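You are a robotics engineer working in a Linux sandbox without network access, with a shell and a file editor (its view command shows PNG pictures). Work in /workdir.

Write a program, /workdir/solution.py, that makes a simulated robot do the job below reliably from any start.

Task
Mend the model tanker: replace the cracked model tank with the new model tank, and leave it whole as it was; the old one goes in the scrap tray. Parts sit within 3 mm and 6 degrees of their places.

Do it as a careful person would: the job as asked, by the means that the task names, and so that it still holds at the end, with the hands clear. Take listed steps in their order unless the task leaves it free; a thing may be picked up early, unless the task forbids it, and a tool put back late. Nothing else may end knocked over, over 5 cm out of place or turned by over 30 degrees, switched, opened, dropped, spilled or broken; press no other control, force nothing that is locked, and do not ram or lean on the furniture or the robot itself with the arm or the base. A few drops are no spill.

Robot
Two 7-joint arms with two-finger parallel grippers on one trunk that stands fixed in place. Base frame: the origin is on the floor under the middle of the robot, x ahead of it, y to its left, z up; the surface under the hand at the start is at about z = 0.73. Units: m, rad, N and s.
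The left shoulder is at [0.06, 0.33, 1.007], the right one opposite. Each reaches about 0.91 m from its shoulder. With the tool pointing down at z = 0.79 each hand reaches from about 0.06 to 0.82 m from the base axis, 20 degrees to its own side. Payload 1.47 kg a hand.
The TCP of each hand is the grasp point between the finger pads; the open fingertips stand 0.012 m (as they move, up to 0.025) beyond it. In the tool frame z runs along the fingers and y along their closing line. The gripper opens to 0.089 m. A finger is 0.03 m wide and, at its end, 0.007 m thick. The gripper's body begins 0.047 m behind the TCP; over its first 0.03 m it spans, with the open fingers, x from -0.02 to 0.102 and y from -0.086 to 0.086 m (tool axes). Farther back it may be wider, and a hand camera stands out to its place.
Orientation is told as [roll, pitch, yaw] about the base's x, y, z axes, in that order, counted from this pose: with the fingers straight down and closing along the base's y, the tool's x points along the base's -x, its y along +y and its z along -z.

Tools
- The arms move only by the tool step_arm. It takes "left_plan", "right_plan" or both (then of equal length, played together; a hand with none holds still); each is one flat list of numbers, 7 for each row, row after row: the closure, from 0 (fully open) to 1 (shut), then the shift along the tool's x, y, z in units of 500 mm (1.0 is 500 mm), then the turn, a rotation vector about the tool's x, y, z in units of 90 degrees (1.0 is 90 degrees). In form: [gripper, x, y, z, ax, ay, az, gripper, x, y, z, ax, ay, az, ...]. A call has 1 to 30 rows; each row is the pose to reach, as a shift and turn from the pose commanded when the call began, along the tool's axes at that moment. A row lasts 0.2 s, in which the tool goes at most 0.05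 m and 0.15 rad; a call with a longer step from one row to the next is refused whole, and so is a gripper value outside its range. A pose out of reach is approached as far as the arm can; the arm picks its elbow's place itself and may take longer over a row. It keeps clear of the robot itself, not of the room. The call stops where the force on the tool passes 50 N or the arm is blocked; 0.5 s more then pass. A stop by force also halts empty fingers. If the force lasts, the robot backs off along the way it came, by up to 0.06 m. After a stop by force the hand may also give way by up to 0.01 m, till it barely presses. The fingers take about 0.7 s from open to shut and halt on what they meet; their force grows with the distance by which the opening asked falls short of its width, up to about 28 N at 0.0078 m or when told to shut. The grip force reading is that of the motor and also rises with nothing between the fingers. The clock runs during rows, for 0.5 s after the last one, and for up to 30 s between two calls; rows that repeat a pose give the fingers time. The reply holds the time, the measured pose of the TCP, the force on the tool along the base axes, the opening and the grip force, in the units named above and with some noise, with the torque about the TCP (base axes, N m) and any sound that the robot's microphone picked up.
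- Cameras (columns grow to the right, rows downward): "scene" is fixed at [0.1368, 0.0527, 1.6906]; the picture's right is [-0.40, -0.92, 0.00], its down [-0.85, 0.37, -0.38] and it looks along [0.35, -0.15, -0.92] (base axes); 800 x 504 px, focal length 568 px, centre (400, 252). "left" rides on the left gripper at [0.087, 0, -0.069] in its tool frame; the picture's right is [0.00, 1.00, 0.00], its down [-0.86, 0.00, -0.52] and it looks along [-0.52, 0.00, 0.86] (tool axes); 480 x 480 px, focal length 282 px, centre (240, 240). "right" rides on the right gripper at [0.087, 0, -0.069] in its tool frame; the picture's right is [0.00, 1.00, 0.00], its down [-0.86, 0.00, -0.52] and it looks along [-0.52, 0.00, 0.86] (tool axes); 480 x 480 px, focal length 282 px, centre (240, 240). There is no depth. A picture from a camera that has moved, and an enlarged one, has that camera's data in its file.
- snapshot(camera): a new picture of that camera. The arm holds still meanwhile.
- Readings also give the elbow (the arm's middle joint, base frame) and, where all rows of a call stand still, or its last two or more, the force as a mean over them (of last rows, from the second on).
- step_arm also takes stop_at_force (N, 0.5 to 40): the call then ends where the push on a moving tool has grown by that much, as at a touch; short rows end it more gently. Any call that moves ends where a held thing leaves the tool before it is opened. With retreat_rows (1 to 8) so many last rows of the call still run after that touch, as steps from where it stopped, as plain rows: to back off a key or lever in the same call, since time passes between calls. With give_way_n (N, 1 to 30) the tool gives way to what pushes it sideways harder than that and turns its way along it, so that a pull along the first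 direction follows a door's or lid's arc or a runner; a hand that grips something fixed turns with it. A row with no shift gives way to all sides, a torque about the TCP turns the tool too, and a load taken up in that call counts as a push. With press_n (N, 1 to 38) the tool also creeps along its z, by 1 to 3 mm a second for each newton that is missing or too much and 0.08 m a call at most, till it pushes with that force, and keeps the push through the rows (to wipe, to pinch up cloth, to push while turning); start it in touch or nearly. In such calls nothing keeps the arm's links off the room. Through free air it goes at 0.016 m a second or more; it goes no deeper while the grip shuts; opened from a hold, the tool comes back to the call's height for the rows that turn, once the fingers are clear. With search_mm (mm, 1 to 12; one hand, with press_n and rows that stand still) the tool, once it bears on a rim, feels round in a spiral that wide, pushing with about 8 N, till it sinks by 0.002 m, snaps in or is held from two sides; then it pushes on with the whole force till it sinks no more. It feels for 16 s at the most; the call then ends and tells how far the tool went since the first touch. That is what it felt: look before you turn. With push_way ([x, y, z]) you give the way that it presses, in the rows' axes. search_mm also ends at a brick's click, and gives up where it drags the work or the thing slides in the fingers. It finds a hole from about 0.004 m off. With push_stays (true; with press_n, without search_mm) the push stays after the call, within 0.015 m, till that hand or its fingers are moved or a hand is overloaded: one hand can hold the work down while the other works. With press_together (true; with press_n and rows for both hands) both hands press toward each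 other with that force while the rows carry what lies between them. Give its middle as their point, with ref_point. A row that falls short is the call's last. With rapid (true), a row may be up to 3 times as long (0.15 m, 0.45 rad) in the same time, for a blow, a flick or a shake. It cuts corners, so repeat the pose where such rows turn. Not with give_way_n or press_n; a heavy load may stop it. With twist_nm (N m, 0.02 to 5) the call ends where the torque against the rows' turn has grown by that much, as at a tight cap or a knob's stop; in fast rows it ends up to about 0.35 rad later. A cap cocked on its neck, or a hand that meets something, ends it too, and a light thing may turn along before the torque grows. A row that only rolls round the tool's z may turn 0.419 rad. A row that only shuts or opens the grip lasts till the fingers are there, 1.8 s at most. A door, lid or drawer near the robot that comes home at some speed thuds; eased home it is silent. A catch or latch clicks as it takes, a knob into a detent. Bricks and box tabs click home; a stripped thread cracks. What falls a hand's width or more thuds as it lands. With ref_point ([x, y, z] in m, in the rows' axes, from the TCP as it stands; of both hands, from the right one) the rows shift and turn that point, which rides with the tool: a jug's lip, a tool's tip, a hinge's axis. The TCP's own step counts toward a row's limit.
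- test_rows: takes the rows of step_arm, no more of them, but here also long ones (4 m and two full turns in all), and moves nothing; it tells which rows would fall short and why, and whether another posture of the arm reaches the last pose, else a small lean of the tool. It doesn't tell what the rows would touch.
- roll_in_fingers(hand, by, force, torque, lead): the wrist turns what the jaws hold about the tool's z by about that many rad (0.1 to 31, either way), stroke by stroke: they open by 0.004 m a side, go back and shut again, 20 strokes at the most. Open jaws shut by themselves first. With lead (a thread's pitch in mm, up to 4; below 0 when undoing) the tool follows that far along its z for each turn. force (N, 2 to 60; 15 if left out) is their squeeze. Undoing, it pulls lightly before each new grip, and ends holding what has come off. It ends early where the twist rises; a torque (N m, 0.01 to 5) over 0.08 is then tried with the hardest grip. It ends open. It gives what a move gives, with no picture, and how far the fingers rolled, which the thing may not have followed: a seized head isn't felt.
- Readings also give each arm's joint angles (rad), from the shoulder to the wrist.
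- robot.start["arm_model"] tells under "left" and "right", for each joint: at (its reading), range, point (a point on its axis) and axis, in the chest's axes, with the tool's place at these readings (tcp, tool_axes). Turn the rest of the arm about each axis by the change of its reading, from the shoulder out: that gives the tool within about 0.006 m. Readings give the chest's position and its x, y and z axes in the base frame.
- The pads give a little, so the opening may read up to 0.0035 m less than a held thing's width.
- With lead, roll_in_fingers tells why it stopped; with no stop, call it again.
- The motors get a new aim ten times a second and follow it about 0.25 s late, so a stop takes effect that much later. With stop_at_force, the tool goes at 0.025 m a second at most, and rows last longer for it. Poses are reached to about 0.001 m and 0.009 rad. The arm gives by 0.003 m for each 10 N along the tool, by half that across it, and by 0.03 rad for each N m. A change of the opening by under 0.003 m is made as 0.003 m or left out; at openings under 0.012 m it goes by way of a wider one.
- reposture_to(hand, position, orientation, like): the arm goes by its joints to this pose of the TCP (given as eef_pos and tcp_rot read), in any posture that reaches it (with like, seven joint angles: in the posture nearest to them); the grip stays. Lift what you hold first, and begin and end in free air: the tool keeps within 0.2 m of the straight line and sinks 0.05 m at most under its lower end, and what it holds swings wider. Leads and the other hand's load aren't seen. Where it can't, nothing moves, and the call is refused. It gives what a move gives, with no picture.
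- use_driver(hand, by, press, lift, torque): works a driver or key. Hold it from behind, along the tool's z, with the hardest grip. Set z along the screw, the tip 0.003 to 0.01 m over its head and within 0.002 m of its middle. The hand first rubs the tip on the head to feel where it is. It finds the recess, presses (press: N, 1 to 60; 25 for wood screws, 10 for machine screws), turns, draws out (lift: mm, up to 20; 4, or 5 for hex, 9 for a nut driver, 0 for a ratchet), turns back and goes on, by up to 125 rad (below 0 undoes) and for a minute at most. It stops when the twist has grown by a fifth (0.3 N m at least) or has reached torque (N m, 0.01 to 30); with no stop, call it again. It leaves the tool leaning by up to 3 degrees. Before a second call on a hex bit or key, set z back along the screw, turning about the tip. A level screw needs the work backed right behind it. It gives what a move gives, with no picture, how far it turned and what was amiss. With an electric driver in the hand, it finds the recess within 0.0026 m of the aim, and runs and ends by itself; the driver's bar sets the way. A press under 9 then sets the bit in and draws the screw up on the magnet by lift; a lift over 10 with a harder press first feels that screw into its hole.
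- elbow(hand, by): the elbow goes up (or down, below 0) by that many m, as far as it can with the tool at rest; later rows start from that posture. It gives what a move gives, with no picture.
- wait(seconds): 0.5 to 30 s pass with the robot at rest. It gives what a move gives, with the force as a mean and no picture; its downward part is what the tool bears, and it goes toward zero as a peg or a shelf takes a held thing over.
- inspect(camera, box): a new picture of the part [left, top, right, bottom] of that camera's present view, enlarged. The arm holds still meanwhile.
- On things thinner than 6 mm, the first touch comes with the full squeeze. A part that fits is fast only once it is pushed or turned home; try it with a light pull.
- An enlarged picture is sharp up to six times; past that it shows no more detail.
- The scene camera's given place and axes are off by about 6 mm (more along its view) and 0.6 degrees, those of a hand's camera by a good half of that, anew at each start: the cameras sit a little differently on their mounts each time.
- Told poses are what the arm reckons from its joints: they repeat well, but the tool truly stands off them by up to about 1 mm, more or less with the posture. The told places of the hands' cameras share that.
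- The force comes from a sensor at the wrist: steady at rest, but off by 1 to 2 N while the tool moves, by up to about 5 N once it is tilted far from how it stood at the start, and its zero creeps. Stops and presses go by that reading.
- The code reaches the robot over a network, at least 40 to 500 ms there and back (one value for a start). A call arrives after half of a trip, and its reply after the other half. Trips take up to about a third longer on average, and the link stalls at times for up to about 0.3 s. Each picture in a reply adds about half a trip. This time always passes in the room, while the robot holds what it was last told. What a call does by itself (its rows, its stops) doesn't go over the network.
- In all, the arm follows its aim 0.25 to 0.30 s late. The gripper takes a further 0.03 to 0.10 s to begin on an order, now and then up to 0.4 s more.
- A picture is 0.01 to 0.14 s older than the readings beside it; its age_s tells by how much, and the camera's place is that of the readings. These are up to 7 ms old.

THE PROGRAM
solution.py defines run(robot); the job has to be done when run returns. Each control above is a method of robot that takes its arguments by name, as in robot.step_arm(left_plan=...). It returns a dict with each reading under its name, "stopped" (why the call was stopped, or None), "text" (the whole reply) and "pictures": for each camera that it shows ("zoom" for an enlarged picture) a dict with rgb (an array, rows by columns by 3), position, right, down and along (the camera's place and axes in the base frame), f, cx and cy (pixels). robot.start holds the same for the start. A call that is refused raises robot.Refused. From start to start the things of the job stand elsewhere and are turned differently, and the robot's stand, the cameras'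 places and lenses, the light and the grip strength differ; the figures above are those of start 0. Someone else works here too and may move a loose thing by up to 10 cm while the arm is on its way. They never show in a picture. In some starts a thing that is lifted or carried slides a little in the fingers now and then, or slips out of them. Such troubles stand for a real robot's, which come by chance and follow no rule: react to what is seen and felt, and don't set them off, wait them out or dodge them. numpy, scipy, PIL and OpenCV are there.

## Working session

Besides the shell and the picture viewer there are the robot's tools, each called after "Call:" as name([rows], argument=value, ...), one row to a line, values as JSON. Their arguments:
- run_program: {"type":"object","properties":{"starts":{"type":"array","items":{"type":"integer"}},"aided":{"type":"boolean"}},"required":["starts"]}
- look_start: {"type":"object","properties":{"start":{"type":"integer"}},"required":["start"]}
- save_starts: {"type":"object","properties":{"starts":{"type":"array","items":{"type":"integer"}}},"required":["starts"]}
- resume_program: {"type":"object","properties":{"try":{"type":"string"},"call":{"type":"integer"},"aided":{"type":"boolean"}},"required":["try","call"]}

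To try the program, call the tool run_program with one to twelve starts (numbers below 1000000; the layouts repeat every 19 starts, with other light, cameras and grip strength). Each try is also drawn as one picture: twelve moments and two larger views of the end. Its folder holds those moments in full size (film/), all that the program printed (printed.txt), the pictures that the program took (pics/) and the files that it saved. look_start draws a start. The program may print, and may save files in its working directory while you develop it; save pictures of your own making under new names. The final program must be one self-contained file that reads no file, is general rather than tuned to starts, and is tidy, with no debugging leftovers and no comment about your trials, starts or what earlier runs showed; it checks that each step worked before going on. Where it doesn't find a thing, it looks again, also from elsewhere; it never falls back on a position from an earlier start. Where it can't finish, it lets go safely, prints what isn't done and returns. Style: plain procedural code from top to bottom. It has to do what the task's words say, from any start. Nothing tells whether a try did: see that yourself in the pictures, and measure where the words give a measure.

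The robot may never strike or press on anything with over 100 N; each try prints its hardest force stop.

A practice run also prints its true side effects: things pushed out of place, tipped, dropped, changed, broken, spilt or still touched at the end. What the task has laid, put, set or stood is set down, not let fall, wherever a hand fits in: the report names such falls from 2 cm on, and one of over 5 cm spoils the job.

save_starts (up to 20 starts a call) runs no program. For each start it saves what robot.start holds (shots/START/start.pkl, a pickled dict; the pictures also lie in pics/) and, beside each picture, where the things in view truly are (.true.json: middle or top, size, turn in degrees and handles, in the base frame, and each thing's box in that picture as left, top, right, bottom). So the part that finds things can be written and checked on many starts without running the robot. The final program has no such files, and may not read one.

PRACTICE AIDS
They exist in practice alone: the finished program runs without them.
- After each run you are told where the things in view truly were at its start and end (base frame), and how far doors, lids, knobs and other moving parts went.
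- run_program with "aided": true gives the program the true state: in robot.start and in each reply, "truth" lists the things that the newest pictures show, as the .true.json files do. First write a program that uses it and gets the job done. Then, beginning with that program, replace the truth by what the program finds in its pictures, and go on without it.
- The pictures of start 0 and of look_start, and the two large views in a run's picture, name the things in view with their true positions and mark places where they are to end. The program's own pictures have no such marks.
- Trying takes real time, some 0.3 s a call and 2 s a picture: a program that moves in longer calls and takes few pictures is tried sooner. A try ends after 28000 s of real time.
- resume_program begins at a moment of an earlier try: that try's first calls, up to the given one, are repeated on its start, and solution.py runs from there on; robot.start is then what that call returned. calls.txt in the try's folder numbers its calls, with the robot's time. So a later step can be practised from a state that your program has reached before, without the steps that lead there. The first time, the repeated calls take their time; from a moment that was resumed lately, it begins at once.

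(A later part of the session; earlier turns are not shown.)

```bash
cd /workdir && cat src/e_things.py src/f_plan.py
```

```text
# ---------------------------------------------------------------------------
# The things of the job
# ---------------------------------------------------------------------------

TABLE, BOARD = 730.0, 9.0
BOARD_SIZE = np.array([320, 760])
QUARTER = np.pi / 2
ACROSS = {'x': (0, 0, QUARTER), 'y': (0, 0, 0), 'z': (QUARTER, 0, 0)}
ALL_ROUND = np.arange(-16, 16) * np.pi / 16


def grasps_of(shape, core, pinches):
    """The ways of holding a part, as tool poses in its own frame.

    A pinch is a point, the axis that the fingers close along, the width there, the tool's tilts about
    that axis and a cost. The fingertips stay inside the box core, and so off what the part lies on.
    Only a proper grasp, from above and across the full width, will do for putting the part in its place.
    """
    grasps, (low, high) = [], np.transpose(core)
    for (point, axis, width, tilts, cost), end in itertools.product(pinches, EITHER_END):
        tips = np.array([(x, 0, tip_depth(width)) for x in (-16.5, 16.5)])
        for tilt in tilts:
            tool = frame(point, ACROSS[axis]) @ end @ frame(turn=(0, tilt, 0)) @ POINT_DOWN @ frame((0, 0, 11 - tips[0, 2]))
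            corners = apply(tool, tips)
            tool[:3, 3] += ((tool[:3, 2] < -0.6) * np.maximum(low - corners.min(0), 0)
                            - (tool[:3, 2] > 0.6) * np.maximum(corners.max(0) - high, 0))
            if apply(inv(tool), corners_of(shape))[:, 2].min() > -42:
                grasps += [Record(tool=tool @ frame((0, 0, -back)), point=np.array(point), width=width, cost=cost + extra,
                                  opening=width + room, proper=axis == 'y' and abs(tilt) < 0.6)
                           for room, back, extra in ((18, 0, 0), (8, 0, 5), (8, 4, 10))]
    return grasps


def tank_details(colour):
    """Of a part: stances are the turns in which it may be stood on the board; peg is the corner
    that enters its seat first, at the slant (roll, pitch)."""
    shape = tank_shape(colour)
    pinches = ([((x, 0, 30), 'y', 54.1, ALL_ROUND, abs(x) / 6) for x in (0, -30, 30)]
               + [((x, 0, 24.5), 'z', 48.9, ALL_ROUND, 8) for x in (-30, 30)])
    return dict(shape=shape, grasps=grasps_of(shape, ((-58, 58), (-25, 25), (19.5, 47)), pinches),
                stances=[(0, 0, 0), (0, QUARTER, 0), (0, -QUARTER, 0)], peg=(50.1, 15), slant=(0.1, 0.05))


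def strap_details():
    shape = strap_shape()
    pinches = ([((0, 0, z), 'y', 62.3, ALL_ROUND, cost) for z, cost in ((40, 0), (20, 6))]
               + [((0, y, 45), 'x', 13.8, ALL_ROUND, 8) for y in (-22, 22)]
               + [((0, y, 22), 'y', 3.7, (-QUARTER, QUARTER), 8) for y in (-29.3, 29.3)])
    return dict(shape=shape, grasps=grasps_of(shape, ((-5.4, 5.4), (-29, 29), (20, 57)), pinches),
                stances=[(0, 0, 0), (0, QUARTER, 0), (0, -QUARTER, 0)], peg=(6.9, 0), slant=(0, 0.2))


def ladder_details():
    """One that lies on its side is tipped, so that it sinks flat. It is alike either way up."""
    shape = ladder_shape()
    pinches = ([((x, 0, 5), 'y', 28, ALL_ROUND, abs(x) / 3) for x in (0, -45, 45)]
               + [((0, y, 4.9), 'z', 9.8, ALL_ROUND, 8) for y in (-12.5, 12.5)])
    return dict(shape=shape, grasps=grasps_of(shape, ((-64, 64), (-12, 12), (2, 7.8)), pinches),
                stances=[(0, 0, 0), (1, 0, 0), (-1, 0, 0)], peg=(0, 0), slant=(0, 0),
                twins=EITHER_END + [end @ frame((0, 0, 9.8), (np.pi, 0, 0)) for end in EITHER_END])


def new_thing(name, shape, on=None, pose=None, twins=EITHER_END, **details):
    """pose is counted from what the thing is on: the chassis, the tray, an arm or, if None, the floor.
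    twins are the turns that leave it looking the same."""
    corners = corners_of(shape)
    return Record(name=name, shape=shape, on=on, pose=pose, found=on is not None, placed=False, fallen=False,
                  twins=twins, marks=colour_marks(shape), bulk=lattice(*zip(corners.min(0), corners.max(0))), **details)


def new_job(robot):
    """The parts are listed in the order in which they go home; seat is a part's pose there."""
    chassis = new_thing('chassis', chassis_shape(), twins=[np.eye(4)])
    tray = new_thing('scrap tray', tray_shape())
    old = new_thing('cracked tank', on=chassis, pose=frame((0, 0, 45)), home=tray, seat=frame((0, 0, 4)),
                    **tank_details('pink'))
    new = new_thing('new tank', home=chassis, seat=old.pose, **tank_details('red'))
    *straps, ladder = [new_thing(name, on=chassis, pose=frame(seat), home=chassis, seat=frame(seat), **details)
                       for name, seat, details in (('front strap', (-36, 0, 45), strap_details()),
                                                   ('rear strap', (36, 0, 45), strap_details()),
                                                   ('ladder', (0, 0, 98), ladder_details()))]
    parts, heard = [old, new, *straps, ladder], []
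    return Record(robot=robot, arms=[new_arm(robot.start, name, heard) for name in ('left', 'right')], heard=heard,
                  chassis=chassis, tray=tray, tanks=[old, new], straps=straps, ladder=ladder, parts=parts,
                  things=[chassis, tray] + parts, level=TABLE + BOARD, board=None, on_board=None, free=None,
                  surveys=0, failures=[])


def where(thing):
    return thing.pose if thing.on is None else where(thing.on) @ thing.pose


def put_on(thing, carrier, pose):
    thing.on, thing.pose = carrier, pose if carrier is None else inv(where(carrier)) @ pose


def homes(part):
    """The poses in which a part is at home: as it was, and end for end."""
    return [where(part.home) @ part.seat @ end for end in EITHER_END]


def is_home(part, shift, turn):
    return any(agree(home, where(part), shift, turn) for home in homes(part))


def held(job, thing):
    return any(arm.holds is thing for arm in job.arms)


def other_arm(job, arm):
    return next(other for other in job.arms if other is not arm)


def riders(job, thing):
    """The parts that sit fast on a thing; only the chassis has any."""
    return [part for part in job.parts if part.found and part.on is thing is job.chassis]


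def bodies(job, but=None):
    """Shapes and poses of all that stands in a known place, but for one thing and its riders."""
    left_out = [but] + riders(job, but) + [arm.holds for arm in job.arms]
    return [(thing.shape, where(thing)) for thing in job.things
            if thing.found and (thing.on or thing).pose is not None and thing not in left_out]


# ---------------------------------------------------------------------------
# Knowing where the things are
# ---------------------------------------------------------------------------

def cells_of(points):
    cells = np.rint((points[..., :2] - GROUND[0, 0]) / CELL).astype(int)
    return tuple(np.moveaxis(np.clip(cells, 0, np.array(GROUND.shape[:2]) - 1), -1, 0))


def ground_near(points, margin):
    (top, bottom), (left, right) = cells_of(np.array([points.min(0) - margin, points.max(0) + margin]))
    return GROUND[top:bottom + 1, left:right + 1]


def grounded(job, thing, pose):
    """The pose let down, or raised, onto the board."""
    return raised(pose, job.level - apply(pose, corners_of(thing.shape))[:, 2].min())


def expectation(job, thing):
    """The thing's believed pose, laid flat on the board if it nearly is so, and how far that may be off."""
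    pose = where(thing) if thing.on else grounded(job, thing, squared(thing.pose))
    if not agree(pose, where(thing), 4.5, 0.06):
        return where(thing), (2, 2, 2, 0.02, 0.02, 0.02)
    up = abs(pose[2, :3])
    return pose, np.r_[3 - 1.8 * up, 0.003 + 0.017 * up]


def judge(job, thing, guess, spread, views):
    """How well the thing fits the pictures near this guess, from 0 to 1, and its pose there.

    Its riders are fitted along with it. The tray's shiny rim shows no sharp edges.
    """
    shape = thing.shape + [solid(apply(part.pose, piece.points), piece.colour, piece.traced and part is not job.ladder)
                           for part in riders(job, thing) for piece in part.shape]
    cameras = [(view, camera_of(view), view.own + bodies(job, thing)) for view in views]
    pose, support = fit(shape, guess, spread, cameras, 1.2 if thing is job.tray else 0.3)
    like = likeness(shape, pose, cameras)
    log('   judge', thing.name, '%.2f %.2f' % (support, like), 'at', short(pose), 'moved', deg(change(guess, pose)))  #DEV
    return support * np.sqrt(max(like, 0)), pose


def likeliest_twin(thing, pose):
    """Of the poses that look the same, the one that is most upright and least turned from the believed one."""
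    heading = np.zeros(3) if thing.pose is None else where(thing)[:3, 0]
    return max((pose @ twin for twin in thing.twins), key=lambda twin: 10 * twin[2, 2] + twin[:3, 0] @ heading)


def upright_guesses(job, thing, views, anywhere=False):
    """Poses on the board at which the pictures show the thing's colours, and how far each may be off."""
    ground = ground_near(GROUND[job.board], 0) if anywhere else ground_near(where(thing)[None, :2, 3], 230)
    masks = [uncovered(view, view.own + bodies(job, thing)) for view in views]
    for pose in scan(thing.marks, views, masks, job.level, ground, 4):
        if job.board[cells_of(pose[:3, 3])]:
            yield likeliest_twin(thing, pose), (5, 4, 1.5, 0.003, 0.003, 0.04)


def tumbled_guesses(job, part, views):
    """The same for a part that may lie any way up on or beside the board, or lean in its seat."""
    area = (abs(job.on_board + (50, 0)) < BOARD_SIZE / 2 + (80, 110)).all(2)
    images = [signs_of(part.shape[0].colour, view, bodies(job, part), area) for view in views]
    heights = cv2.erode(relief(job, part), np.ones((5, 5), np.uint8))
    poses = []
    for pose in tumble_search(part.shape, views, images, GROUND[area], heights):
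        if len(poses) < 8 and not any(agree(pose @ twin, other, 6, 0.2) for other in poses for twin in part.twins):
            poses.append(pose)
    poses += [homes(part)[0] @ frame(turn=(0, lean, 0)) for lean in (0, -0.35, 0.35)]
    return [(likeliest_twin(part, pose), (2, 2, 2, 0.06, 0.06, 0.06)) for pose in poses]


def locate(job, thing, views, guesses):
    """Measures the thing where it is believed to be, or else at one of the guesses. Tells whether it is seen."""
    best, pose, carrier = 0, None, thing.on
    if thing.pose is not None:
        best, pose = judge(job, thing, *expectation(job, thing), views)
    for guess, spread in guesses if best < 0.65 else ():
        for _ in range(2):
            score, guess = judge(job, thing, guess, spread, views)
            if score > max(best + 0.03, 0.36):
                best, pose, carrier = score, guess, None
    for rungs in (-1, 1) if thing is job.ladder and best > 0 else ():
        score, found_at = judge(job, thing, pose @ frame((RUNG * rungs, 0, 0)), (1, 1, 1, 0.02, 0.02, 0.02), views)
        if score > best + 0.02:
            best, pose = score, found_at
    log('locate', thing.name, '%.2f' % best, short(pose), versus(thing, pose))  #DEV
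    if best < 0.28:
        return False
    put_on(thing, carrier, pose)
    thing.found, thing.placed = True, thing.placed and carrier is not None
    if thing is job.chassis:
        job.level += (pose[2, 3] - job.level) / 4
    return True


def measure_hold(view):
    """Measures how the held part sits in the fingers; it may have slid."""
    part = view.arm.holds
    cameras = [(view, camera_of(view), view.own[:1])]
    believed, across = view.tool @ part.pose, abs(part.pose[1, :3]).round()
    first, second = np.eye(3)[across == 0]
    spread = np.r_[1.1 - 0.9 * across, 0.003 + 0.027 * across]
    fits = [fit(part.shape, believed @ frame(a * first + b * second), spread, cameras)
            for a in range(-8, 9, 4) for b in range(-12, 13, 3)]
    pose, support = max(fits, key=lambda fitted: fitted[1] - norm(change(believed, fitted[0])) / 200)
    log('hold', part.name, [round(float(support), 2)], deg(change(part.pose, inv(view.tool) @ pose)))  #DEV
    part.pose = inv(view.tool) @ pose
    view.own[1] = (part.shape, pose)


def look(job, arm):
    view = snapshot(job.robot, arm)
    sort_colours(view, job.level)
    if arm.holds:
        measure_hold(view)
    return view


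def map_board(job, views):
    """Notes which cells of the ground belong to the board, and on which of them nothing stands."""
    masks = [uncovered(view, view.own + bodies(job)) for view in views]
    job.free = ground_map(views, masks, 'board', GROUND, job.level) > 0.5
    options = []
    for yaw in np.radians(np.arange(-20, 21)):
        axes = frame(turn=(0, 0, yaw))[:2, :2]
        pattern = (abs((GROUND - GROUND.mean((0, 1))) @ axes) < BOARD_SIZE / 2).all(2).astype(np.float32)
        shares = cv2.filter2D(job.free.astype(np.float32), -1, pattern / pattern.sum(), borderType=cv2.BORDER_CONSTANT)
        options.append((shares.max(), GROUND.reshape(-1, 2)[shares.argmax()], axes))
    share, middle, axes = max(options, key=lambda option: option[0])
    log('board %.2f' % share, middle, np.degrees(np.arcsin(axes[1, 0])).round())  #DEV
    if share < 0.3:
        raise RuntimeError('the board is not to be seen')
    job.on_board = (GROUND - middle) @ axes
    job.board = (abs(job.on_board) < BOARD_SIZE / 2).all(2)
    job.free &= job.board
    for arm in job.arms:
        arm.outmost = arm.side * middle[1] + BOARD_SIZE[1] / 2 + 40


# ---------------------------------------------------------------------------
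# Choosing the hand, the grasp and the place
# ---------------------------------------------------------------------------

HOVER = 60
STEEP = -0.55
REST = {'left': hand_pose((330, 400, 1057), 0), 'right': hand_pose((500, -310, 1060), -0.8)}


def relief(job, but=None):
    """The height of what stands on each cell of the ground.

    The leaflet and other things stand behind the board, and there may be walls beyond its ends.
    """
    heights = np.full(GROUND.shape[:2], job.level, np.float32)
    if job.board is not None:
        beyond = abs(job.on_board) - BOARD_SIZE / 2
        heights[beyond.max(2) > 8] -= BOARD
        behind = job.on_board[..., 0] - BOARD_SIZE[0] / 2
        heights += np.clip(np.maximum(behind - 35, beyond[..., 1] - 100) * 3, 0, 260)
    for shape, pose in bodies(job, but):
        for part in shape:
            corners = apply(pose, part.points)
            hull = cv2.convexHull(np.c_[cells_of(corners)[::-1]].astype(np.int32))
            heights = np.maximum(heights, cv2.fillConvexPoly(np.full_like(heights, TABLE - 20), hull, corners[:, 2].max()))
    return heights


def clearance(tools, points, heights):
    points = apply_each(tools, points)
    return (points[..., 2] - heights[cells_of(points)]).min(-1)


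def efforts(arm, tools, points, heights):
    """How awkward it is for the arm to work at each of these poses, with the other one at rest; inf if it can't."""
    reach = stretch(arm, raised(tools, HOVER))
    hand, wrist = arm.side * tools[:, 1, 3], arm.side * wrist_of(tools)[:, 1]
    inmost = 200 + min(arm.side * pose[1, 3] for pose in REST.values())
    able = ((reach > 300) & (reach < REACH) & (np.minimum(hand, wrist) > inmost) & (wrist < arm.outmost)
            & (abs(wrist_turn(arm, tools)) < 2.6) & (tools[:, 2, 2] < STEEP))
    able[able] = clearance(tools[able], points[able] if points.ndim == 3 else points, heights) > 0.5
    return np.where(able, (np.maximum(abs(reach - 480) - 110, 0) / 30) ** 2 + (1 - tools[:, 2, 2] ** 2) * 12, np.inf)


def fingertips_on(point, tool):
    """The tool, turned as it is, with the lowest edge of its shut fingertips on this point."""
    tip = apply(tool, np.array([-14.5 * np.clip(tool[2, 0] / 0.06, -1, 1), 0, tip_depth(0)]))
    return frame(point - tip) @ tool


def hold_down_pose(job, helper, strap, pulling, heights):
    """The cost and the pose of the helper's bearing on the cab, the tank or the rear locker,
    near a strap but clear of the other hand, which is pulling at this pose."""
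    chassis, points = where(job.chassis), gripper_points(0)
    other_hand = cKDTree(apply(pulling, gripper_points(70)))
    outward = np.sign(chassis[1, 0] * helper.side)
    tools, costs = [], []
    for x, z in ((-88, 97.2), (-36, 94), (36, 94), (78, 85.4)):
        apart = (x - strap.seat[0, 3]) * outward
        for turn, lean in itertools.product((-0.6, -0.3, 0, 0.3, 0.6), (0.4, 0.6)) if apart > 0 else ():
            turned = hand_pose((0, 0, 0), np.arctan2(*chassis[1::-1, 0] * outward) + turn, -lean)
            tools.append(fingertips_on(apply(chassis, np.array([x, 0, z])), turned))
            gap = min(other_hand.query(apply(raised(tools[-1], up), points))[0].min() for up in (0, 30))
            costs.append(abs(turn) + 150 / gap + apart / 6 if gap > 15 else np.inf)
    costs += efforts(helper, raised(np.array(tools), 9), points, heights)
    return costs.min(), tools[costs.argmin()]


def finger_zone(part, margin):
    half = part.bulk[:, 1].max() + margin
    return lattice((-17, 17), (-half, half), (0, 0), CELL)


def room_in(free):
    """For each cell of the ground, how far it is to one that isn't free."""
    return cv2.distanceTransform(free.astype(np.uint8), cv2.DIST_L2, 3) * CELL


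def plan_push(job, part):
    """The arm, and the poses of its shut fingertips before and after the push that gets a part most room."""
    with_it, without, points = relief(job), relief(job, part), gripper_points(0)
    room = room_in(job.board & (without < job.level + 1))
    skin = apply(where(part), skin_of(part.shape)[0])
    middle, starts, ends, gains = skin.mean(0), [], [], []
    for way in disc(1, 0):
        lane = skin[abs(np.cross(skin - middle, way)[:, 2]) < 16]
        rear = middle + way * ((lane - middle) @ way).min()
        gain = np.mean([np.sqrt(room[cells_of(skin + way * length)]) for length in (12, 24, 36)])
        for gap, depth, turn, lean in itertools.product((14, 24), (2, 14), np.arange(4) * QUARTER, (0, -0.5)):
            turned = hand_pose((0, 0, 0), np.arctan2(way[1], way[0]) + turn, lean)
            starts.append(fingertips_on(rear - way * gap - (0, 0, depth), turned))
            ends.append(frame(way * (gap + 28)) @ starts[-1])
            gains.append(10 * gain + depth / 10 - gap / 10)
    costs = np.array([efforts(arm, np.array(starts), points, with_it) + efforts(arm, np.array(ends), points, without)
                      for arm in job.arms]) - gains
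    if part.on is not None or costs.min() == np.inf:
        raise RuntimeError(f'no hand can get at the {part.name}')
    row, column = np.unravel_index(costs.argmin(), costs.shape)
    return job.arms[row], starts[column], ends[column]


def free_spots(job, part):
    """Poses in which a part could stand on the board, in order of their cost: for not being
    upright, for the lack of room around them and for the way there."""
    free = job.free & (relief(job, part) < job.level + 1)
    for other in job.parts:
        if other is not part and other.found and other.on is None:
            free[cells_of(apply(other.pose, finger_zone(other, 35)))] = False
    room = room_in(free)
    places = GROUND[::6, ::6][room[::6, ::6] > 24]
    ways = norm(places - where(part)[:2, 3], axis=1)
    heading = np.arctan2(*where(job.chassis)[1::-1, 0])
    spots = []
    for stance, yaw in itertools.product(part.stances, heading + np.arange(8) * np.pi / 4):
        pose = grounded(job, part, frame(turn=(0, 0, yaw)) @ frame(turn=stance))
        footprint = apply(pose, np.vstack([part.bulk, finger_zone(part, 12)]))[:, :2]
        least = room[cells_of(places[:, None] + footprint)].min(1)
        spots += [(20 * any(stance) + 40 / min(gap, 50) + way / 300, frame((*place, 0)) @ pose)
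                  for place, gap, way in zip(places, least, ways) if gap >= 8]
    return sorted(spots, key=lambda spot: spot[0])


def plan(job, part, go_home):
    """The arm, the grasp and the goal of a part's next move, and what the goal lies on; None if no hand can do it.

    A part that is to go home goes by way of the board if no single grasp takes it there.
    Costs are kept in tables with a row for each arm and a column for each grasp.
    """
    heights, here = relief(job, part), where(part)
    tools, proper, plain = (np.array([getattr(grasp, name) for grasp in part.grasps]) for name in ('tool', 'proper', 'cost'))
    points = np.array([gripper_points(grasp.opening) for grasp in part.grasps])

    def costs_at(pose, so_far):
        costs = np.broadcast_to(so_far, (2, len(tools))).astype(float)
        for arm, row in zip(job.arms, costs):
            left = np.isfinite(row)
            row[left] += efforts(arm, pose @ tools[left], points[left], heights)
        for failure in job.failures:
            near = norm((pose @ tools - failure)[:, :3] * (1, 1, 1, 0.03), axis=(1, 2)) < 1
            costs[:, near] += 8
        return costs

    if held(job, part):
        taking = np.where([[arm.holds is part and arm.grasp is grasp for grasp in part.grasps] for arm in job.arms], 0, np.inf)
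    else:
        taking = costs_at(here, plain + [[0.4 * arm.resting] for arm in job.arms])
    if part in job.straps and not held(job, part) and is_home(part, 8, 0.2):
        taking[:, ~proper | (plain > 0)] = np.inf
        for row, column in np.argwhere(np.isfinite(taking)):
            bracing = hold_down_pose(job, job.arms[1 - row], part, here @ tools[column], heights)[0]
            taking[row, column] += min(bracing / 10, 30)
    homing = [costs_at(goal, np.where(proper, extra, np.inf))
              for goal, extra in zip(homes(part), (0, 0 if part in job.tanks else 8))]
    options = [(taking + costs, goal, part.home) for costs, goal in zip(homing, homes(part)) if go_home]
    best = min([costs.min() for costs, _, _ in options], default=np.inf)
    if best > (1000 if held(job, part) else 12):
        can_stand = (tools[:, 2, 2] < STEEP) & (apply_each(tools, points)[..., 2].min(1) > 0.5)
        onward = plain + np.minimum(np.min(homing, axis=0), np.where(can_stand, 30, np.inf))
        for extra, spot in free_spots(job, part):
            if taking.min() + extra + 5 >= best:
                break
            costs = costs_at(spot, taking + extra + 5)
            if costs.min() < best:
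                options.append((costs + min(costs_at(spot, onward).min(), 100), spot, None))
                best = min(best, options[-1][0].min())
    if best == np.inf:
        return None
    costs, goal, carrier = min(options, key=lambda option: option[0].min())
    row, column = np.unravel_index(costs.argmin(), costs.shape)
    log_plan(job, part, best, job.arms[row], part.grasps[column], goal, carrier)  #DEV
    return job.arms[row], part.grasps[column], goal, carrier
```

```bash
cd /workdir && cat src/g_hands.py src/h_run.py src/z_dev.py; cat dev/o_drop.py dev/build.py dev/sum.sh
```

```text
# ---------------------------------------------------------------------------
# Moving about and looking
# ---------------------------------------------------------------------------

def travel(job, arm, target):
    """Goes to the target, rising first as far as is needed to pass over everything."""
    heights = cv2.dilate(relief(job), np.ones((5, 5), np.uint8))
    points = gripper_points(max(arm.opening, arm.asked))
    if arm.holds:
        points = np.vstack([points, apply(arm.holds.pose, arm.holds.bulk)])
    way = [arm.aim] + poses_between(arm, arm.aim, target, 8)
    lacks = [(12 - clearance(pose, points, heights), pose[2, 3]) for pose in way]
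    level = max([height + lack for lack, height in lacks if lack > 0], default=0)
    corners = [drawn_in(arm, raised(pose, level - pose[2, 3])) for pose in (arm.aim, target) if pose[2, 3] < level]
    move(job.robot, arm, *corners, target, pace=30 if arm.holds else 40)


def rest(job, arm):
    if not arm.resting:
        if arm.aim[2, 3] < job.level + 195:
            travel(job, arm, drawn_in(arm, raised(arm.aim, job.level + 200 - arm.aim[2, 3])))
        go_by_joints(job.robot, arm, REST[arm.name])
        arm.resting = True


def take_turn(job, arm):
    """Clears the way for an empty hand, and straightens its arm if that has become twisted."""
    rest(job, other_arm(job, arm))
    if abs(arm.twist) > 0.5:
        rest(job, arm)


def go_to_look(job, arm, pose):
    travel(job, arm, drawn_in(arm, pose))
    if arm.asked < FULLY_OPEN:
        set_opening(job.robot, arm, FULLY_OPEN)


def look_around(job, place):
    """Four views of a place from four sides, from over the board and not so near that the elbow swings out."""
    board = GROUND[job.board & (GROUND[..., 0] > 420)]
    middle = np.r_[board[norm(board - place, axis=1).argmin()], job.level + 180]
    arm = max(job.arms, key=lambda arm: arm.side * middle[1])
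    take_turn(job, arm)
    views = []
    for turn in (-2.35, -0.8, 0.8, 2.35):
        go_to_look(job, arm, hand_pose(middle, bearing(arm, hand_pose(middle, 0)) + turn))
        views.append(look(job, arm))
    return views


def hunt(job, part, wide_views):
    """Looks for a part that may lie any way up: where it was last known to be, then where it seems to be."""
    place = where(part)[:2, 3]
    for _ in range(3):
        views = look_around(job, place) + wide_views
        guesses = tumbled_guesses(job, part, views)
        found = locate(job, part, views, guesses)
        last, place = place, (where(part) if found else guesses[0][0])[:2, 3]
        if norm(place - last) < 60:
            break
    return found


def survey(job):
    """Looks over the whole board with both cameras, each time from another place, and finds all loose things."""
    ahead, height = ((560, 1080), (530, 1040), (600, 1010))[job.surveys % 3]
    middle = 0 if job.board is None else GROUND[job.board][:, 1].mean()
    job.surveys += 1
    for arm in sorted(job.arms, key=lambda arm: arm.resting):
        rest(job, arm)
        go_to_look(job, arm, hand_pose((ahead, middle + 230 * arm.side, height), -arm.side * QUARTER, 0.54))
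        if arm.mount is None:
            calibrate(job.robot, arm)
    views = [look(job, arm) for arm in job.arms]
    map_board(job, views)
    for thing in job.things:
        lost = thing in job.parts and thing.pose is not None and not thing.found
        if not lost and (thing.on in (None, job.tray) or thing is job.ladder and job.chassis.found):
            thing.found = locate(job, thing, views, upright_guesses(job, thing, views, anywhere=True))
    for part in job.parts:
        if not part.found and part.pose is not None and job.chassis.found:
            part.found, part.fallen = hunt(job, part, views), True
    map_board(job, views)
    dump_map(job)  #DEV
    missing = [thing.name for thing in job.things if not thing.found]
    if missing:
        raise RuntimeError('not found: ' + ', '.join(missing))


def find(job, arm, thing):
    """Measures a thing, and what it is on, from where the hand is, or else from higher up."""
    for attempt in range(2):
        if attempt:
            move(job.robot, arm, drawn_in(arm, raised(arm.aim, 20)), drawn_in(arm, raised(arm.aim, 70)))
        views = [look(job, arm)]
        if all(locate(job, each, views, upright_guesses(job, each, views)) for each in (thing.on, thing) if each):
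            return
    thing.found = thing not in job.parts
    raise RuntimeError(f'the {thing.name} is not where it was')


# ---------------------------------------------------------------------------
# Pressing with the fingertips
# ---------------------------------------------------------------------------

def touch(job, arm, tool):
    """Lowers the shut fingertips until they touch, at about this pose.
    Gives the pose there and the force that is read in free air."""
    arm.asked = 0
    move(job.robot, arm, raised(tool, 30), pace=8)
    move(job.robot, arm, raised(tool, 10), pace=8)
    zero = arm.force
    touched = move(job.robot, arm, raised(tool, -7), pace=1.5, stop_at_force=3)
    log('touch', touched, 'dz %.1f' % (arm.pose[2, 3] - tool[2, 3]), force(arm))  #DEV
    if not touched:
        raise RuntimeError('the fingertips found nothing to press on')
    return arm.pose, zero


def bear_down(job, arm, contact, zero, push):
    """Presses with this force, or until a catch snaps. The fingertips neither slide nor drag anything along.

    The arm gives so much that rows cannot ask for its full force; the last of it is asked for as a force.
    """
    sounds, tip = len(job.heard), np.array([0, 0, tip_depth(0)])
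    for _ in range(30):
        load, depth = arm.force - zero, contact[2, 3] - arm.aim[2, 3]
        if load[2] > push or 'snap' in job.heard[sounds:]:
            return
        if depth > 29:
            play(job.robot, arm, [arm.aim] * 5, press_n=push, push_way=(-arm.aim[2, :3]).tolist())
            arm.aim = raised(arm.aim, depth - min(depth * push / max(load[2], 1), 45))
            return
        drift = apply(arm.pose, tip) - apply(contact, tip)
        step = np.r_[np.clip(0.3 * load[:2] - drift[:2], -1.5, 1.5), -np.clip(0.6 * (push - load[2]), 1, 3)]
        play(job.robot, arm, [frame(step) @ arm.aim] * 2)


def lift_off(job, arm, contact):
    move(job.robot, arm, contact, raised(contact, 12), pace=3)
    move(job.robot, arm, raised(arm.aim, 25), pace=8)
    arm.aim = arm.pose


def press_home(job, arm, strap):
    """Presses on a strap, ever harder, until it snaps in."""
    contact, zero = touch(job, arm, fingertips_on(apply(where(strap), np.array([0, 0, 52.9])), arm.aim))
    bear_down(job, arm, contact, zero, 38)
    log('   press', deg(change(contact, arm.pose)), force(arm))  #DEV
    lift_off(job, arm, contact)
    set_opening(job.robot, arm, FULLY_OPEN)


def push_out(job, part):
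    """Pushes a fallen part that is too hemmed in to be taken a little way into the open."""
    arm, start, end = plan_push(job, part)
    log('==== push', part.name, arm.name, short(start), (end - start)[:3, 3])  #DEV
    take_turn(job, arm)
    arm.asked = 0
    travel(job, arm, raised(start, HOVER))
    if not move(job.robot, arm, start, pace=4, stop_at_force=3):
        move(job.robot, arm, end, pace=3, stop_at_force=7)
        part.pose = frame((arm.pose - start)[:3, 3] * 0.8) @ part.pose
    log('dragged', arm.pose[:3, 3] - start[:3, 3], force(arm))  #DEV
    move(job.robot, arm, raised(arm.aim, HOVER), pace=8)
    part.found = hunt(job, part, [])
    if not part.found:
        raise RuntimeError(f'the {part.name} is not to be seen after the push')


# ---------------------------------------------------------------------------
# Taking a part
# ---------------------------------------------------------------------------

def let_go(job, arm, carrier):
    """Opens the fingers and draws them up."""
    part, arm.holds = arm.holds, None
    put_on(part, carrier, where(part))
    set_opening(job.robot, arm, arm.grasp.opening)
    move(job.robot, arm, withdrawn(arm.aim, HOVER), pace=20)


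def comes_free(job, arm, tool, zero, heights):
    """Draws the held strap up to these heights. If the chassis still hangs on it, it is let down again."""
    if FORCE_HOLD and heights == [4.5]: return False  #DEV
    for height in heights:
        move(job.robot, arm, raised(tool, height), pace=1.5)
        log('   pull', height, force(arm), arm.heard[-1:])  #DEV
    if arm.force[2] > zero[2] - 2.5:
        return True
    move(job.robot, arm, tool, pace=1.5)
    return False


def unclip(job, arm, tool, zero):
    """Pulls the held strap out of its catch. If that lifts the chassis, the other hand holds it down."""
    if comes_free(job, arm, tool, zero, [4.5]) and comes_free(job, arm, tool, zero, [9]):
        return
    helper = other_arm(job, arm)
    cost, brace = hold_down_pose(job, helper, arm.holds, tool, relief(job))
    log('brace', cost, short(brace), np.round(apply(inv(where(job.chassis)), brace[:3, 3])))  #DEV
    if cost == np.inf:
        raise RuntimeError('no hand can hold the chassis down')
    helper.asked, aside = 0, frame((0, 60 * helper.side, 50)) @ brace
    travel(job, helper, aside)
    contact, unloaded = touch(job, helper, brace)
    for push, height in ((20, 14), (35, 25)):
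        bear_down(job, helper, contact, unloaded, push)
        free = comes_free(job, arm, tool, zero, [6, 10, height])
        if free:
            break
    lift_off(job, helper, contact)
    move(job.robot, helper, aside)
    rest(job, helper)
    if not free:
        raise RuntimeError(f'the {arm.holds.name} does not come out of its catch')


def reach_for(job, part, go_home):
    """Brings a hand above a part, wherever it has got to, in the grasp that suits its next move."""
    for _ in range(5):
        choice = plan(job, part, go_home)
        if choice is None:
            push_out(job, part)
            continue
        arm, grasp = choice[:2]
        take_turn(job, arm)
        believed = where(part)
        arm.grasp, arm.asked = grasp, grasp.opening
        travel(job, arm, withdrawn(believed @ grasp.tool, HOVER))
        start = arm.aim
        find(job, arm, part)
        if agree(believed, where(part), 5, 0.08) and agree(start, arm.aim, 10, 0.1):
            return arm
    raise RuntimeError(f'the {part.name} does not keep its place')


def pick_up(job, part, go_home):
    """Takes a part and lifts it clear. Until that has worked, the tool's pose counts as a failure."""
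    robot, arm = job.robot, reach_for(job, part, go_home)
    tool = where(part) @ arm.grasp.tool
    job.failures.append(tool)
    move(robot, arm, withdrawn(tool, HOVER - 15))
    if move(robot, arm, tool, pace=5, stop_at_force=4) and arm.pose[2, 3] > tool[2, 3] + 3:
        raise RuntimeError(f'the fingers met something above the {part.name}')
    zero = arm.force
    set_opening(robot, arm, 0)
    if abs(arm.opening - arm.grasp.width) > 3:
        set_opening(robot, arm, arm.grasp.opening)
        raise RuntimeError(f'the fingers did not close on the {part.name}')
    clipped = part in job.straps and is_home(part, 8, 0.2)
    put_on(part, arm, where(part))
    part.pose = frame((0, -apply(part.pose, arm.grasp.point)[1], 0)) @ part.pose
    arm.holds, part.placed, part.fallen = part, False, False
    try:
        if clipped:
            unclip(job, arm, tool, zero)
    except RuntimeError:
        if arm.holds:
            let_go(job, arm, job.chassis)
        raise
    move(robot, arm, raised(tool, 9), pace=1.5)
    move(robot, arm, raised(tool, HOVER), pace=12)
    look(job, arm)
    job.failures.pop()


# ---------------------------------------------------------------------------
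# Putting a part down
# ---------------------------------------------------------------------------

RIM = 6.0
SIDE_STEPS = [(0, 0), (0, 0.6), (0, -0.6), (1, 1.1), (-1, -1.1), (-1.5, 0.3), (1.5, -0.3), (0, 1.7), (0, -1.7)]


def stand(job, arm, goal):
    """Lowers the held part until it stands at the goal."""
    tool = goal @ inv(arm.holds.pose)
    touched = move(job.robot, arm, raised(tool, HOVER - 10), raised(tool, 5), pace=5, stop_at_force=3)
    touched = touched or move(job.robot, arm, raised(tool, -12), pace=1.2, stop_at_force=2.5)
    log('stand', touched, 'dz %.1f' % (arm.pose[2, 3] - tool[2, 3]))  #DEV
    if not touched or arm.pose[2, 3] > tool[2, 3] + (9 if arm.holds is job.ladder else 4):
        raise RuntimeError(f'the {arm.holds.name} found no firm place to stand')


def enter(job, arm, seat, side_step):
    """Leads the held part into its seat on the chassis. Tells whether it went in.

    Its foot goes in aslant, a corner first and well inside the rim; that corner then
    moves up against the rim, which lines the two up, and the part comes upright.
    """
    robot, part, chassis = job.robot, arm.holds, job.chassis

    def tool(signs, out, height, roll, pitch):
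        corner = np.r_[np.multiply(part.peg, signs), 0]
        shift = corner + np.sign(corner) * out + (*side_step, height)
        turn = (-signs[1] * part.slant[0] * roll, signs[0] * part.slant[1] * pitch, 0)
        return where(chassis) @ seat @ frame(shift, turn) @ frame(-corner) @ inv(part.pose)

    def height(signs):
        return apply(inv(where(chassis) @ seat) @ where(part), np.r_[np.multiply(part.peg, signs), 0])[2]

    corners = list(itertools.product((-1, 1), repeat=2))
    slanted = np.array([tool(signs, 0, RIM, 1, 1) for signs in corners])
    signs = corners[efforts(arm, slanted, gripper_points(part.bulk[:, 1].max() * 2), relief(job)).argmin()]
    move(robot, arm, tool(signs, -2, RIM + 4, 1, 1), pace=4)
    believed, views = where(chassis), [look(job, arm)]
    locate(job, chassis, views, upright_guesses(job, chassis, views))
    if not agree(believed, where(chassis), 4, 0.05):
        raise RuntimeError('the chassis has moved')
    move(robot, arm, tool(signs, -2, RIM + 2, 1, 1), pace=2)
    move(robot, arm, tool(signs, -2, RIM - 2.3, 1, 1), pace=1, stop_at_force=2.5)
    depth = height(signs)
    log('enter', signs, side_step, 'depth %.1f' % depth, 'at', deg(change(tool(signs, -2, RIM - 2.3, 1, 1) @ part.pose, where(part))), force(arm))  #DEV
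    move(robot, arm, tool(signs, 1.5, depth, 1, 1), pace=1)
    log('   side', force(arm))  #DEV
    move(robot, arm, tool(signs, 1.5, depth - 0.3, 0, 1), tool(signs, 1.2, depth - 0.6, 0, 0), pace=2)
    log('   upright', force(arm))  #DEV
    touched = move(robot, arm, tool(signs, 0.8, -9, 0, 0), pace=1, stop_at_force=4)
    log('   down %.1f' % height((0, 0)), force(arm))  #DEV
    if not touched:
        raise RuntimeError(f'the {part.name} found nothing to sit on')
    return height((0, 0)) < 2.8


def fit_in(job, arm, goal):
    """Puts the held part into its seat on the chassis, feeling for it from side to side."""
    seat = inv(where(job.chassis)) @ goal
    above = raised(goal, RIM + 5) @ inv(arm.holds.pose)
    move(job.robot, arm, raised(above, arm.aim[2, 3] - above[2, 3] - 4))
    if move(job.robot, arm, above, pace=5, stop_at_force=6):
        raise RuntimeError(f'the {arm.holds.name} met something above its seat')
    for side_step in SIDE_STEPS:
        if enter(job, arm, seat, side_step):
            return
        move(job.robot, arm, raised(arm.aim, 6), pace=2)
    raise RuntimeError(f'the {arm.holds.name} does not go into its seat')


def carry(job, arm, go_home):
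    """Carries the held part to above its goal, wherever that has got to. Gives the goal and what it lies on."""
    part = arm.holds
    for _ in range(5):
        choice = plan(job, part, go_home)
        if choice is None:
            raise RuntimeError(f'there is no place for the {part.name}')
        goal, carrier = choice[2:]
        DEV.carrying = part  #DEV
        travel(job, arm, raised(goal, HOVER) @ inv(part.pose))
        DEV.carrying = None  #DEV
        if carrier is None:
            look(job, arm)
            return goal, carrier
        believed = where(carrier)
        find(job, arm, carrier)
        goal = where(carrier) @ inv(believed) @ goal
        if agree(raised(goal, HOVER), where(part), 10, 0.1):
            return goal, carrier
    raise RuntimeError(f'the {carrier.name} does not keep its place')


def set_down(job, arm, go_home):
    """Puts the held part at its goal and looks whether it is where it should be."""
    part = arm.holds
    goal, carrier = carry(job, arm, go_home)
    job.failures.append(goal @ arm.grasp.tool)
    job.heard.clear()
    if carrier is job.chassis:
        fit_in(job, arm, goal)
    else:
        stand(job, arm, goal)
    let_go(job, arm, carrier)
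    clips = carrier is job.chassis and part in job.straps
    if clips and job.heard[-1:] != ['snap']:
        press_home(job, arm, part)
    find(job, arm, part)
    log('placed' if carrier else 'parked', part.name, carrier and deg(min((change(h, where(part)) for h in homes(part)), key=norm)))  #DEV
    if clips and job.heard[-1:] != ['snap']:
        raise RuntimeError(f'the {part.name} has not snapped in')
    if carrier and not (is_home(part, 2.5, 0.06) if carrier is job.chassis else is_home(part, 15, 0.2)):
        raise RuntimeError(f'the {part.name} does not sit in its place')
    part.placed = carrier is not None
    job.failures.pop()


# ---------------------------------------------------------------------------
# The job
# ---------------------------------------------------------------------------

def next_move(job):
    """The part to move next and whether it is to go home or aside; None when all are in place.

    The parts go home in their order, and before each, whatever is above it on the chassis comes off.
    A part that has fallen, or doesn't stand upright yet, is seen to first.
    """
    due = next((part for part in job.parts if not part.placed), None)
    if due is None:
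        return None
    above = [part for part in job.parts[job.parts.index(due) + 1:]
             if part.on is job.chassis and job.chassis in (due.on, due.home) and not (part in job.straps and due in job.straps)]
    astray = [part for part in job.parts if part.on is None and (part.fallen or part.pose[2, 2] < 0.995)]
    part = (astray + above[::-1] + [due])[0]
    return part, part is due and not above


def clear_hands(job):
    """Draws the hands up from the work, and stands on the board what they hold."""
    for arm in job.arms:
        if arm.aim[2, 3] < job.level + 160:
            move(job.robot, arm, withdrawn(arm.aim, 25), drawn_in(arm, withdrawn(arm.aim, HOVER)), pace=5)
    for arm in job.arms:
        if arm.holds:
            rest(job, other_arm(job, arm))
            set_down(job, arm, go_home=False)


def give_up(job):
    """Lowers what is still held onto whatever is under it, and lets go."""
    for arm in job.arms:
        if arm.holds:
            move(job.robot, arm, raised(arm.aim, TABLE - arm.aim[2, 3]), pace=3, stop_at_force=3)
            let_go(job, arm, None)
        rest(job, arm)


def run(robot):
    job = new_job(robot)
    start_log(job)  #DEV
    for _ in range(12):
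        try:
            clear_hands(job)
            survey(job)
            if next_move(job) is None:
                print('The tanker is mended.')
                log('END')  #DEV
                return
            for part, go_home in itertools.islice(iter(lambda: next_move(job), None), 16):
                log('====', part.name, go_home)  #DEV
                pick_up(job, part, go_home)
                set_down(job, part.on, go_home)
        except (RuntimeError, robot.Refused) as trouble:
            print('Trouble:', trouble)
            log('TROUBLE', trouble)  #DEV
    try:
        give_up(job)
    except (RuntimeError, robot.Refused) as trouble:
        print('Trouble:', trouble)
    missing = [part.name for part in job.parts if not (part.placed and part.found)]
    print('Not in place: ' + ', '.join(missing) if missing else 'All parts were put in place, but the last look failed.')
    log('END GAVE UP')  #DEV


import pickle, copy  #DEV
FORCE_HOLD = False  #DEV
DROPS, DROP_P = 0, {}  #DEV
np.set_printoptions(precision=2, suppress=True, linewidth=220)  #DEV
DEV = Record(n=0, clock=0, verbose=True, job=None, file=None, calls=0, truth={}, reply=None, carrying=None, drops=0)  #DEV
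def deg(v): return np.r_[v[:3], np.degrees(v[3:])]  #DEV
def short(p): return None if p is None else np.round(np.r_[p[:3, 3], np.degrees(np.arctan2(p[1, 0], p[0, 0])), np.degrees(np.arccos(np.clip(p[2, 2], -1, 1)))], 1)  #DEV
def force(arm): return 'F %s' % DEV.reply[arm.name + '_wrist_force']  #DEV
def log(*a): print('%6.1f' % DEV.clock, *a, file=DEV.file, flush=True)  #DEV
class Spy:  #DEV
    def __init__(s, r): s.r = r; s.Refused = r.Refused; s.start = r.start  #DEV
    def __getattr__(s, n):  #DEV
        def call(**k):  #DEV
            part, DEV.carrying = DEV.carrying, None  #DEV
            if n == 'step_arm' and part and DEV.drops < DROPS and DEV.rng.random() < DROP_P.get(part.name.split()[-1], 0) and not getattr(part, 'dropped', 0) > DEV.rng.random():  #DEV
                (key, p), = k.items(); p = np.reshape(p, (-1, 7)); i = DEV.rng.integers(max(1, len(p) - 1)); p = p[:i + 3].copy(); p[i:, 0] = max(0, 1 - (part.on.grasp.width + 6) / 89)  #DEV
                s.r.step_arm(**{key: p.ravel().tolist()}); rep = s.r.step_arm(**{key: [1, 0, 0, 0, 0, 0, 0]}); DEV.calls += 2; DEV.drops += 1; part.dropped = .8  #DEV
                log('DROP', part.name); rep = dict(rep, stopped='the held thing left the tool')  #DEV
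            else: rep = getattr(s.r, n)(**k); DEV.calls += 1  #DEV
            t = rep.get('truth')  #DEV
            if t: watch(t['things'] if isinstance(t, dict) else t)  #DEV
            if t: DEV.truth = t['things'] if isinstance(t, dict) else t  #DEV
            return rep  #DEV
        return call  #DEV
def watch(ts):  #DEV
    now = {}  #DEV
    for t in ts:  #DEV
        if 'centre' in t and 'board' not in t['name']: now.setdefault(t['name'], []).append(np.r_[np.array(t['centre']) * 1000, t['yaw'], t['tilt']])  #DEV
    if getattr(DEV, 'now', None) is None or str(now) != DEV.now: DEV.now = str(now); print('%6.1f' % DEV.clock, 'c%d' % DEV.calls, *['%s %s' % (k[-13:], np.array(v).round().astype(int).tolist()) for k, v in sorted(now.items())], file=open('truth.txt', 'a'))  #DEV
def start_log(job): DEV.job = job; DEV.file = open('log.txt', 'w'); job.robot = Spy(job.robot); DEV.rng = np.random.default_rng(int(job.robot.start['pictures']['scene']['rgb'][:50].sum()))  #DEV
def versus(thing, pose):  #DEV
    key = {'chassis': 'chassis', 'scrap tray': 'scrap tray', 'cracked tank': 'cracked', 'new tank': 'new model', 'ladder': 'ladder'}.get(thing.name, 'strap')  #DEV
    c = [(np.array(t['centre']) * 1000, t['yaw'], t['tilt']) for t in DEV.truth if key in t['name'] and 'centre' in t]  #DEV
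    if not c or pose is None: return ''  #DEV
    p = corners_of(thing.shape); m = apply(pose, (p.min(0) + p.max(0)) / 2); c = min(c, key=lambda c: norm(c[0] - m))  #DEV
    return 'ERR %s yaw %.1f tilt %s' % (np.round(m - c[0], 1), (short(pose)[3] - c[1] + 90) % 180 - 90, c[2])  #DEV
def trace(arm, reply):  #DEV
    DEV.clock = reply['clock']; DEV.reply = reply  #DEV
    snd = [l for l in reply['text'].splitlines() if l.startswith('heard')]  #DEV
    log('      c%d' % DEV.calls, arm.name, np.round(arm.pose[:3, 3], 1), 'off', np.round(arm.pose[:3, 3] - arm.aim[:3, 3], 1), 'F', reply[arm.name + '_wrist_force'], 'open', round(arm.opening, 1), 'elb', reply[arm.name + '_elbow'][1], 'q3 %.2f' % arm.twist, snd or '', (reply['stopped'] or '').replace('the force on the tool changed by as much as was asked', 'touch').split('; the commanded')[0][:200])  #DEV
def keep(view):  #DEV
    v = copy.copy(view); v.rgb = view.rgb.astype('u1'); j = copy.copy(DEV.job)  #DEV
    if j: j.robot = None  #DEV
    pickle.dump((v, j), open('view%03d.pkl' % DEV.n, 'wb')); log('view', DEV.n, 'c%d' % DEV.calls); DEV.n += 1  #DEV
def dump_map(job): cv2.imwrite('map%d.png' % job.surveys, (job.free * 150 + job.board * 80).astype('u1')[::-1, ::-1])  #DEV
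def log_plan(job, part, best, arm, g, goal, carrier): log('plan', part.name, '%.1f' % best, arm.name, 'tilt %.2f %.2f' % tuple(np.arccos(min(1, -(p @ g.tool)[2, 2])) for p in (where(part), goal)), 'w %.0f c %.0f' % (g.width, g.cost), 'cam', np.sign(g.tool[0, 0]), 'to', short(goal), carrier and carrier.name, 'stretch', [round(stretch(arm, raised(p @ g.tool, HOVER))) for p in (where(part), goal)])  #DEV
DROPS, DROP_P = 2, dict(strap=.3, ladder=.25, tank=.5)
import glob, sys
src = ''.join(open(f).read() for f in sorted(glob.glob('/workdir/src/[a-z]_*.py')))
if 'final' in sys.argv:
    src = '\n'.join(l for l in src.split('\n') if not l.endswith('#DEV')).rstrip() + '\n'
for f in sys.argv[1:]:
    if f.endswith('.py'): src += '\n' + open(f).read()
open('/workdir/solution.py', 'w').write(src); compile(src, 's', 'exec'); print(src.count('\n'), 'lines')
#!/bin/bash
# summary of runs: dev/sum.sh 017
for d in /workdir/runs/$1*; do echo "== $(basename $d)"; python - $d <<'P'
import sys, re
out = []
for l in open(sys.argv[1] + '/log.txt'):
    w = l.split(); t = w[0]; r = ' '.join(w[1:])
    if r.startswith('===='): out.append('\n %s %s' % (t, r[5:]))
    elif r.startswith('plan') and '|' not in out[-1][-1:]: out.append(re.search(' (left|right) ', r).group(1)[0].upper() + re.search(r'tilt (\S+)', r).group(1)[1:3] + ('' if ' c 0 ' in r else re.search(r'w \d+ c \d+', r).group(0).replace(' ', '')))
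    elif r.startswith('TROUBLE'): out.append('!! ' + r[8:160])
    elif r.startswith('pull'): out.append('p%s:%s' % (w[2], re.search(r'(\S+)\]', r).group(1)))
    elif r.startswith('brace'): out.append('BR')
    elif r.startswith('dragged'): out.append(r)
    elif r.startswith('END'): out.append(r)
    elif r.startswith('press'): out.append('P' + re.search(r'F \[.* (\S+)\]', r).group(1))
    elif r.startswith('down'): out.append('d' + w[2])
    elif r.startswith('stand'): out.append('st' + w[-1])
    elif r.startswith('placed'): out.append('OK' + ''.join(' %.1f' % float(x) for x in re.search(r'\[(.*)\]', r).group(1).split()[:3]))
    elif r.startswith('parked'): out.append('pk')
    elif r.startswith('hold'):
        v = [float(x) for x in r.split('[')[2].strip(']').split()]
        if max(map(abs, v[:3])) > 2 or max(map(abs, v[3:])) > 2.5: out.append('HOLD%s' % [round(x, 1) for x in v])
    elif r.startswith('locate') and 'ERR' in r:
        v = [float(x) for x in re.search(r'ERR \[(.*?)\]', r).group(1).split()]; s = float(re.search(r' (-?\d\.\d\d) ', r).group(1))
        if s < .5: out.append('{%s s%.2f}' % (w[2], s))
    elif 'heard' in r and r.startswith('c'): out.append('<%s>' % re.search(r"heard: (.*?)'", r).group(1))
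print(*out)
P
done
```

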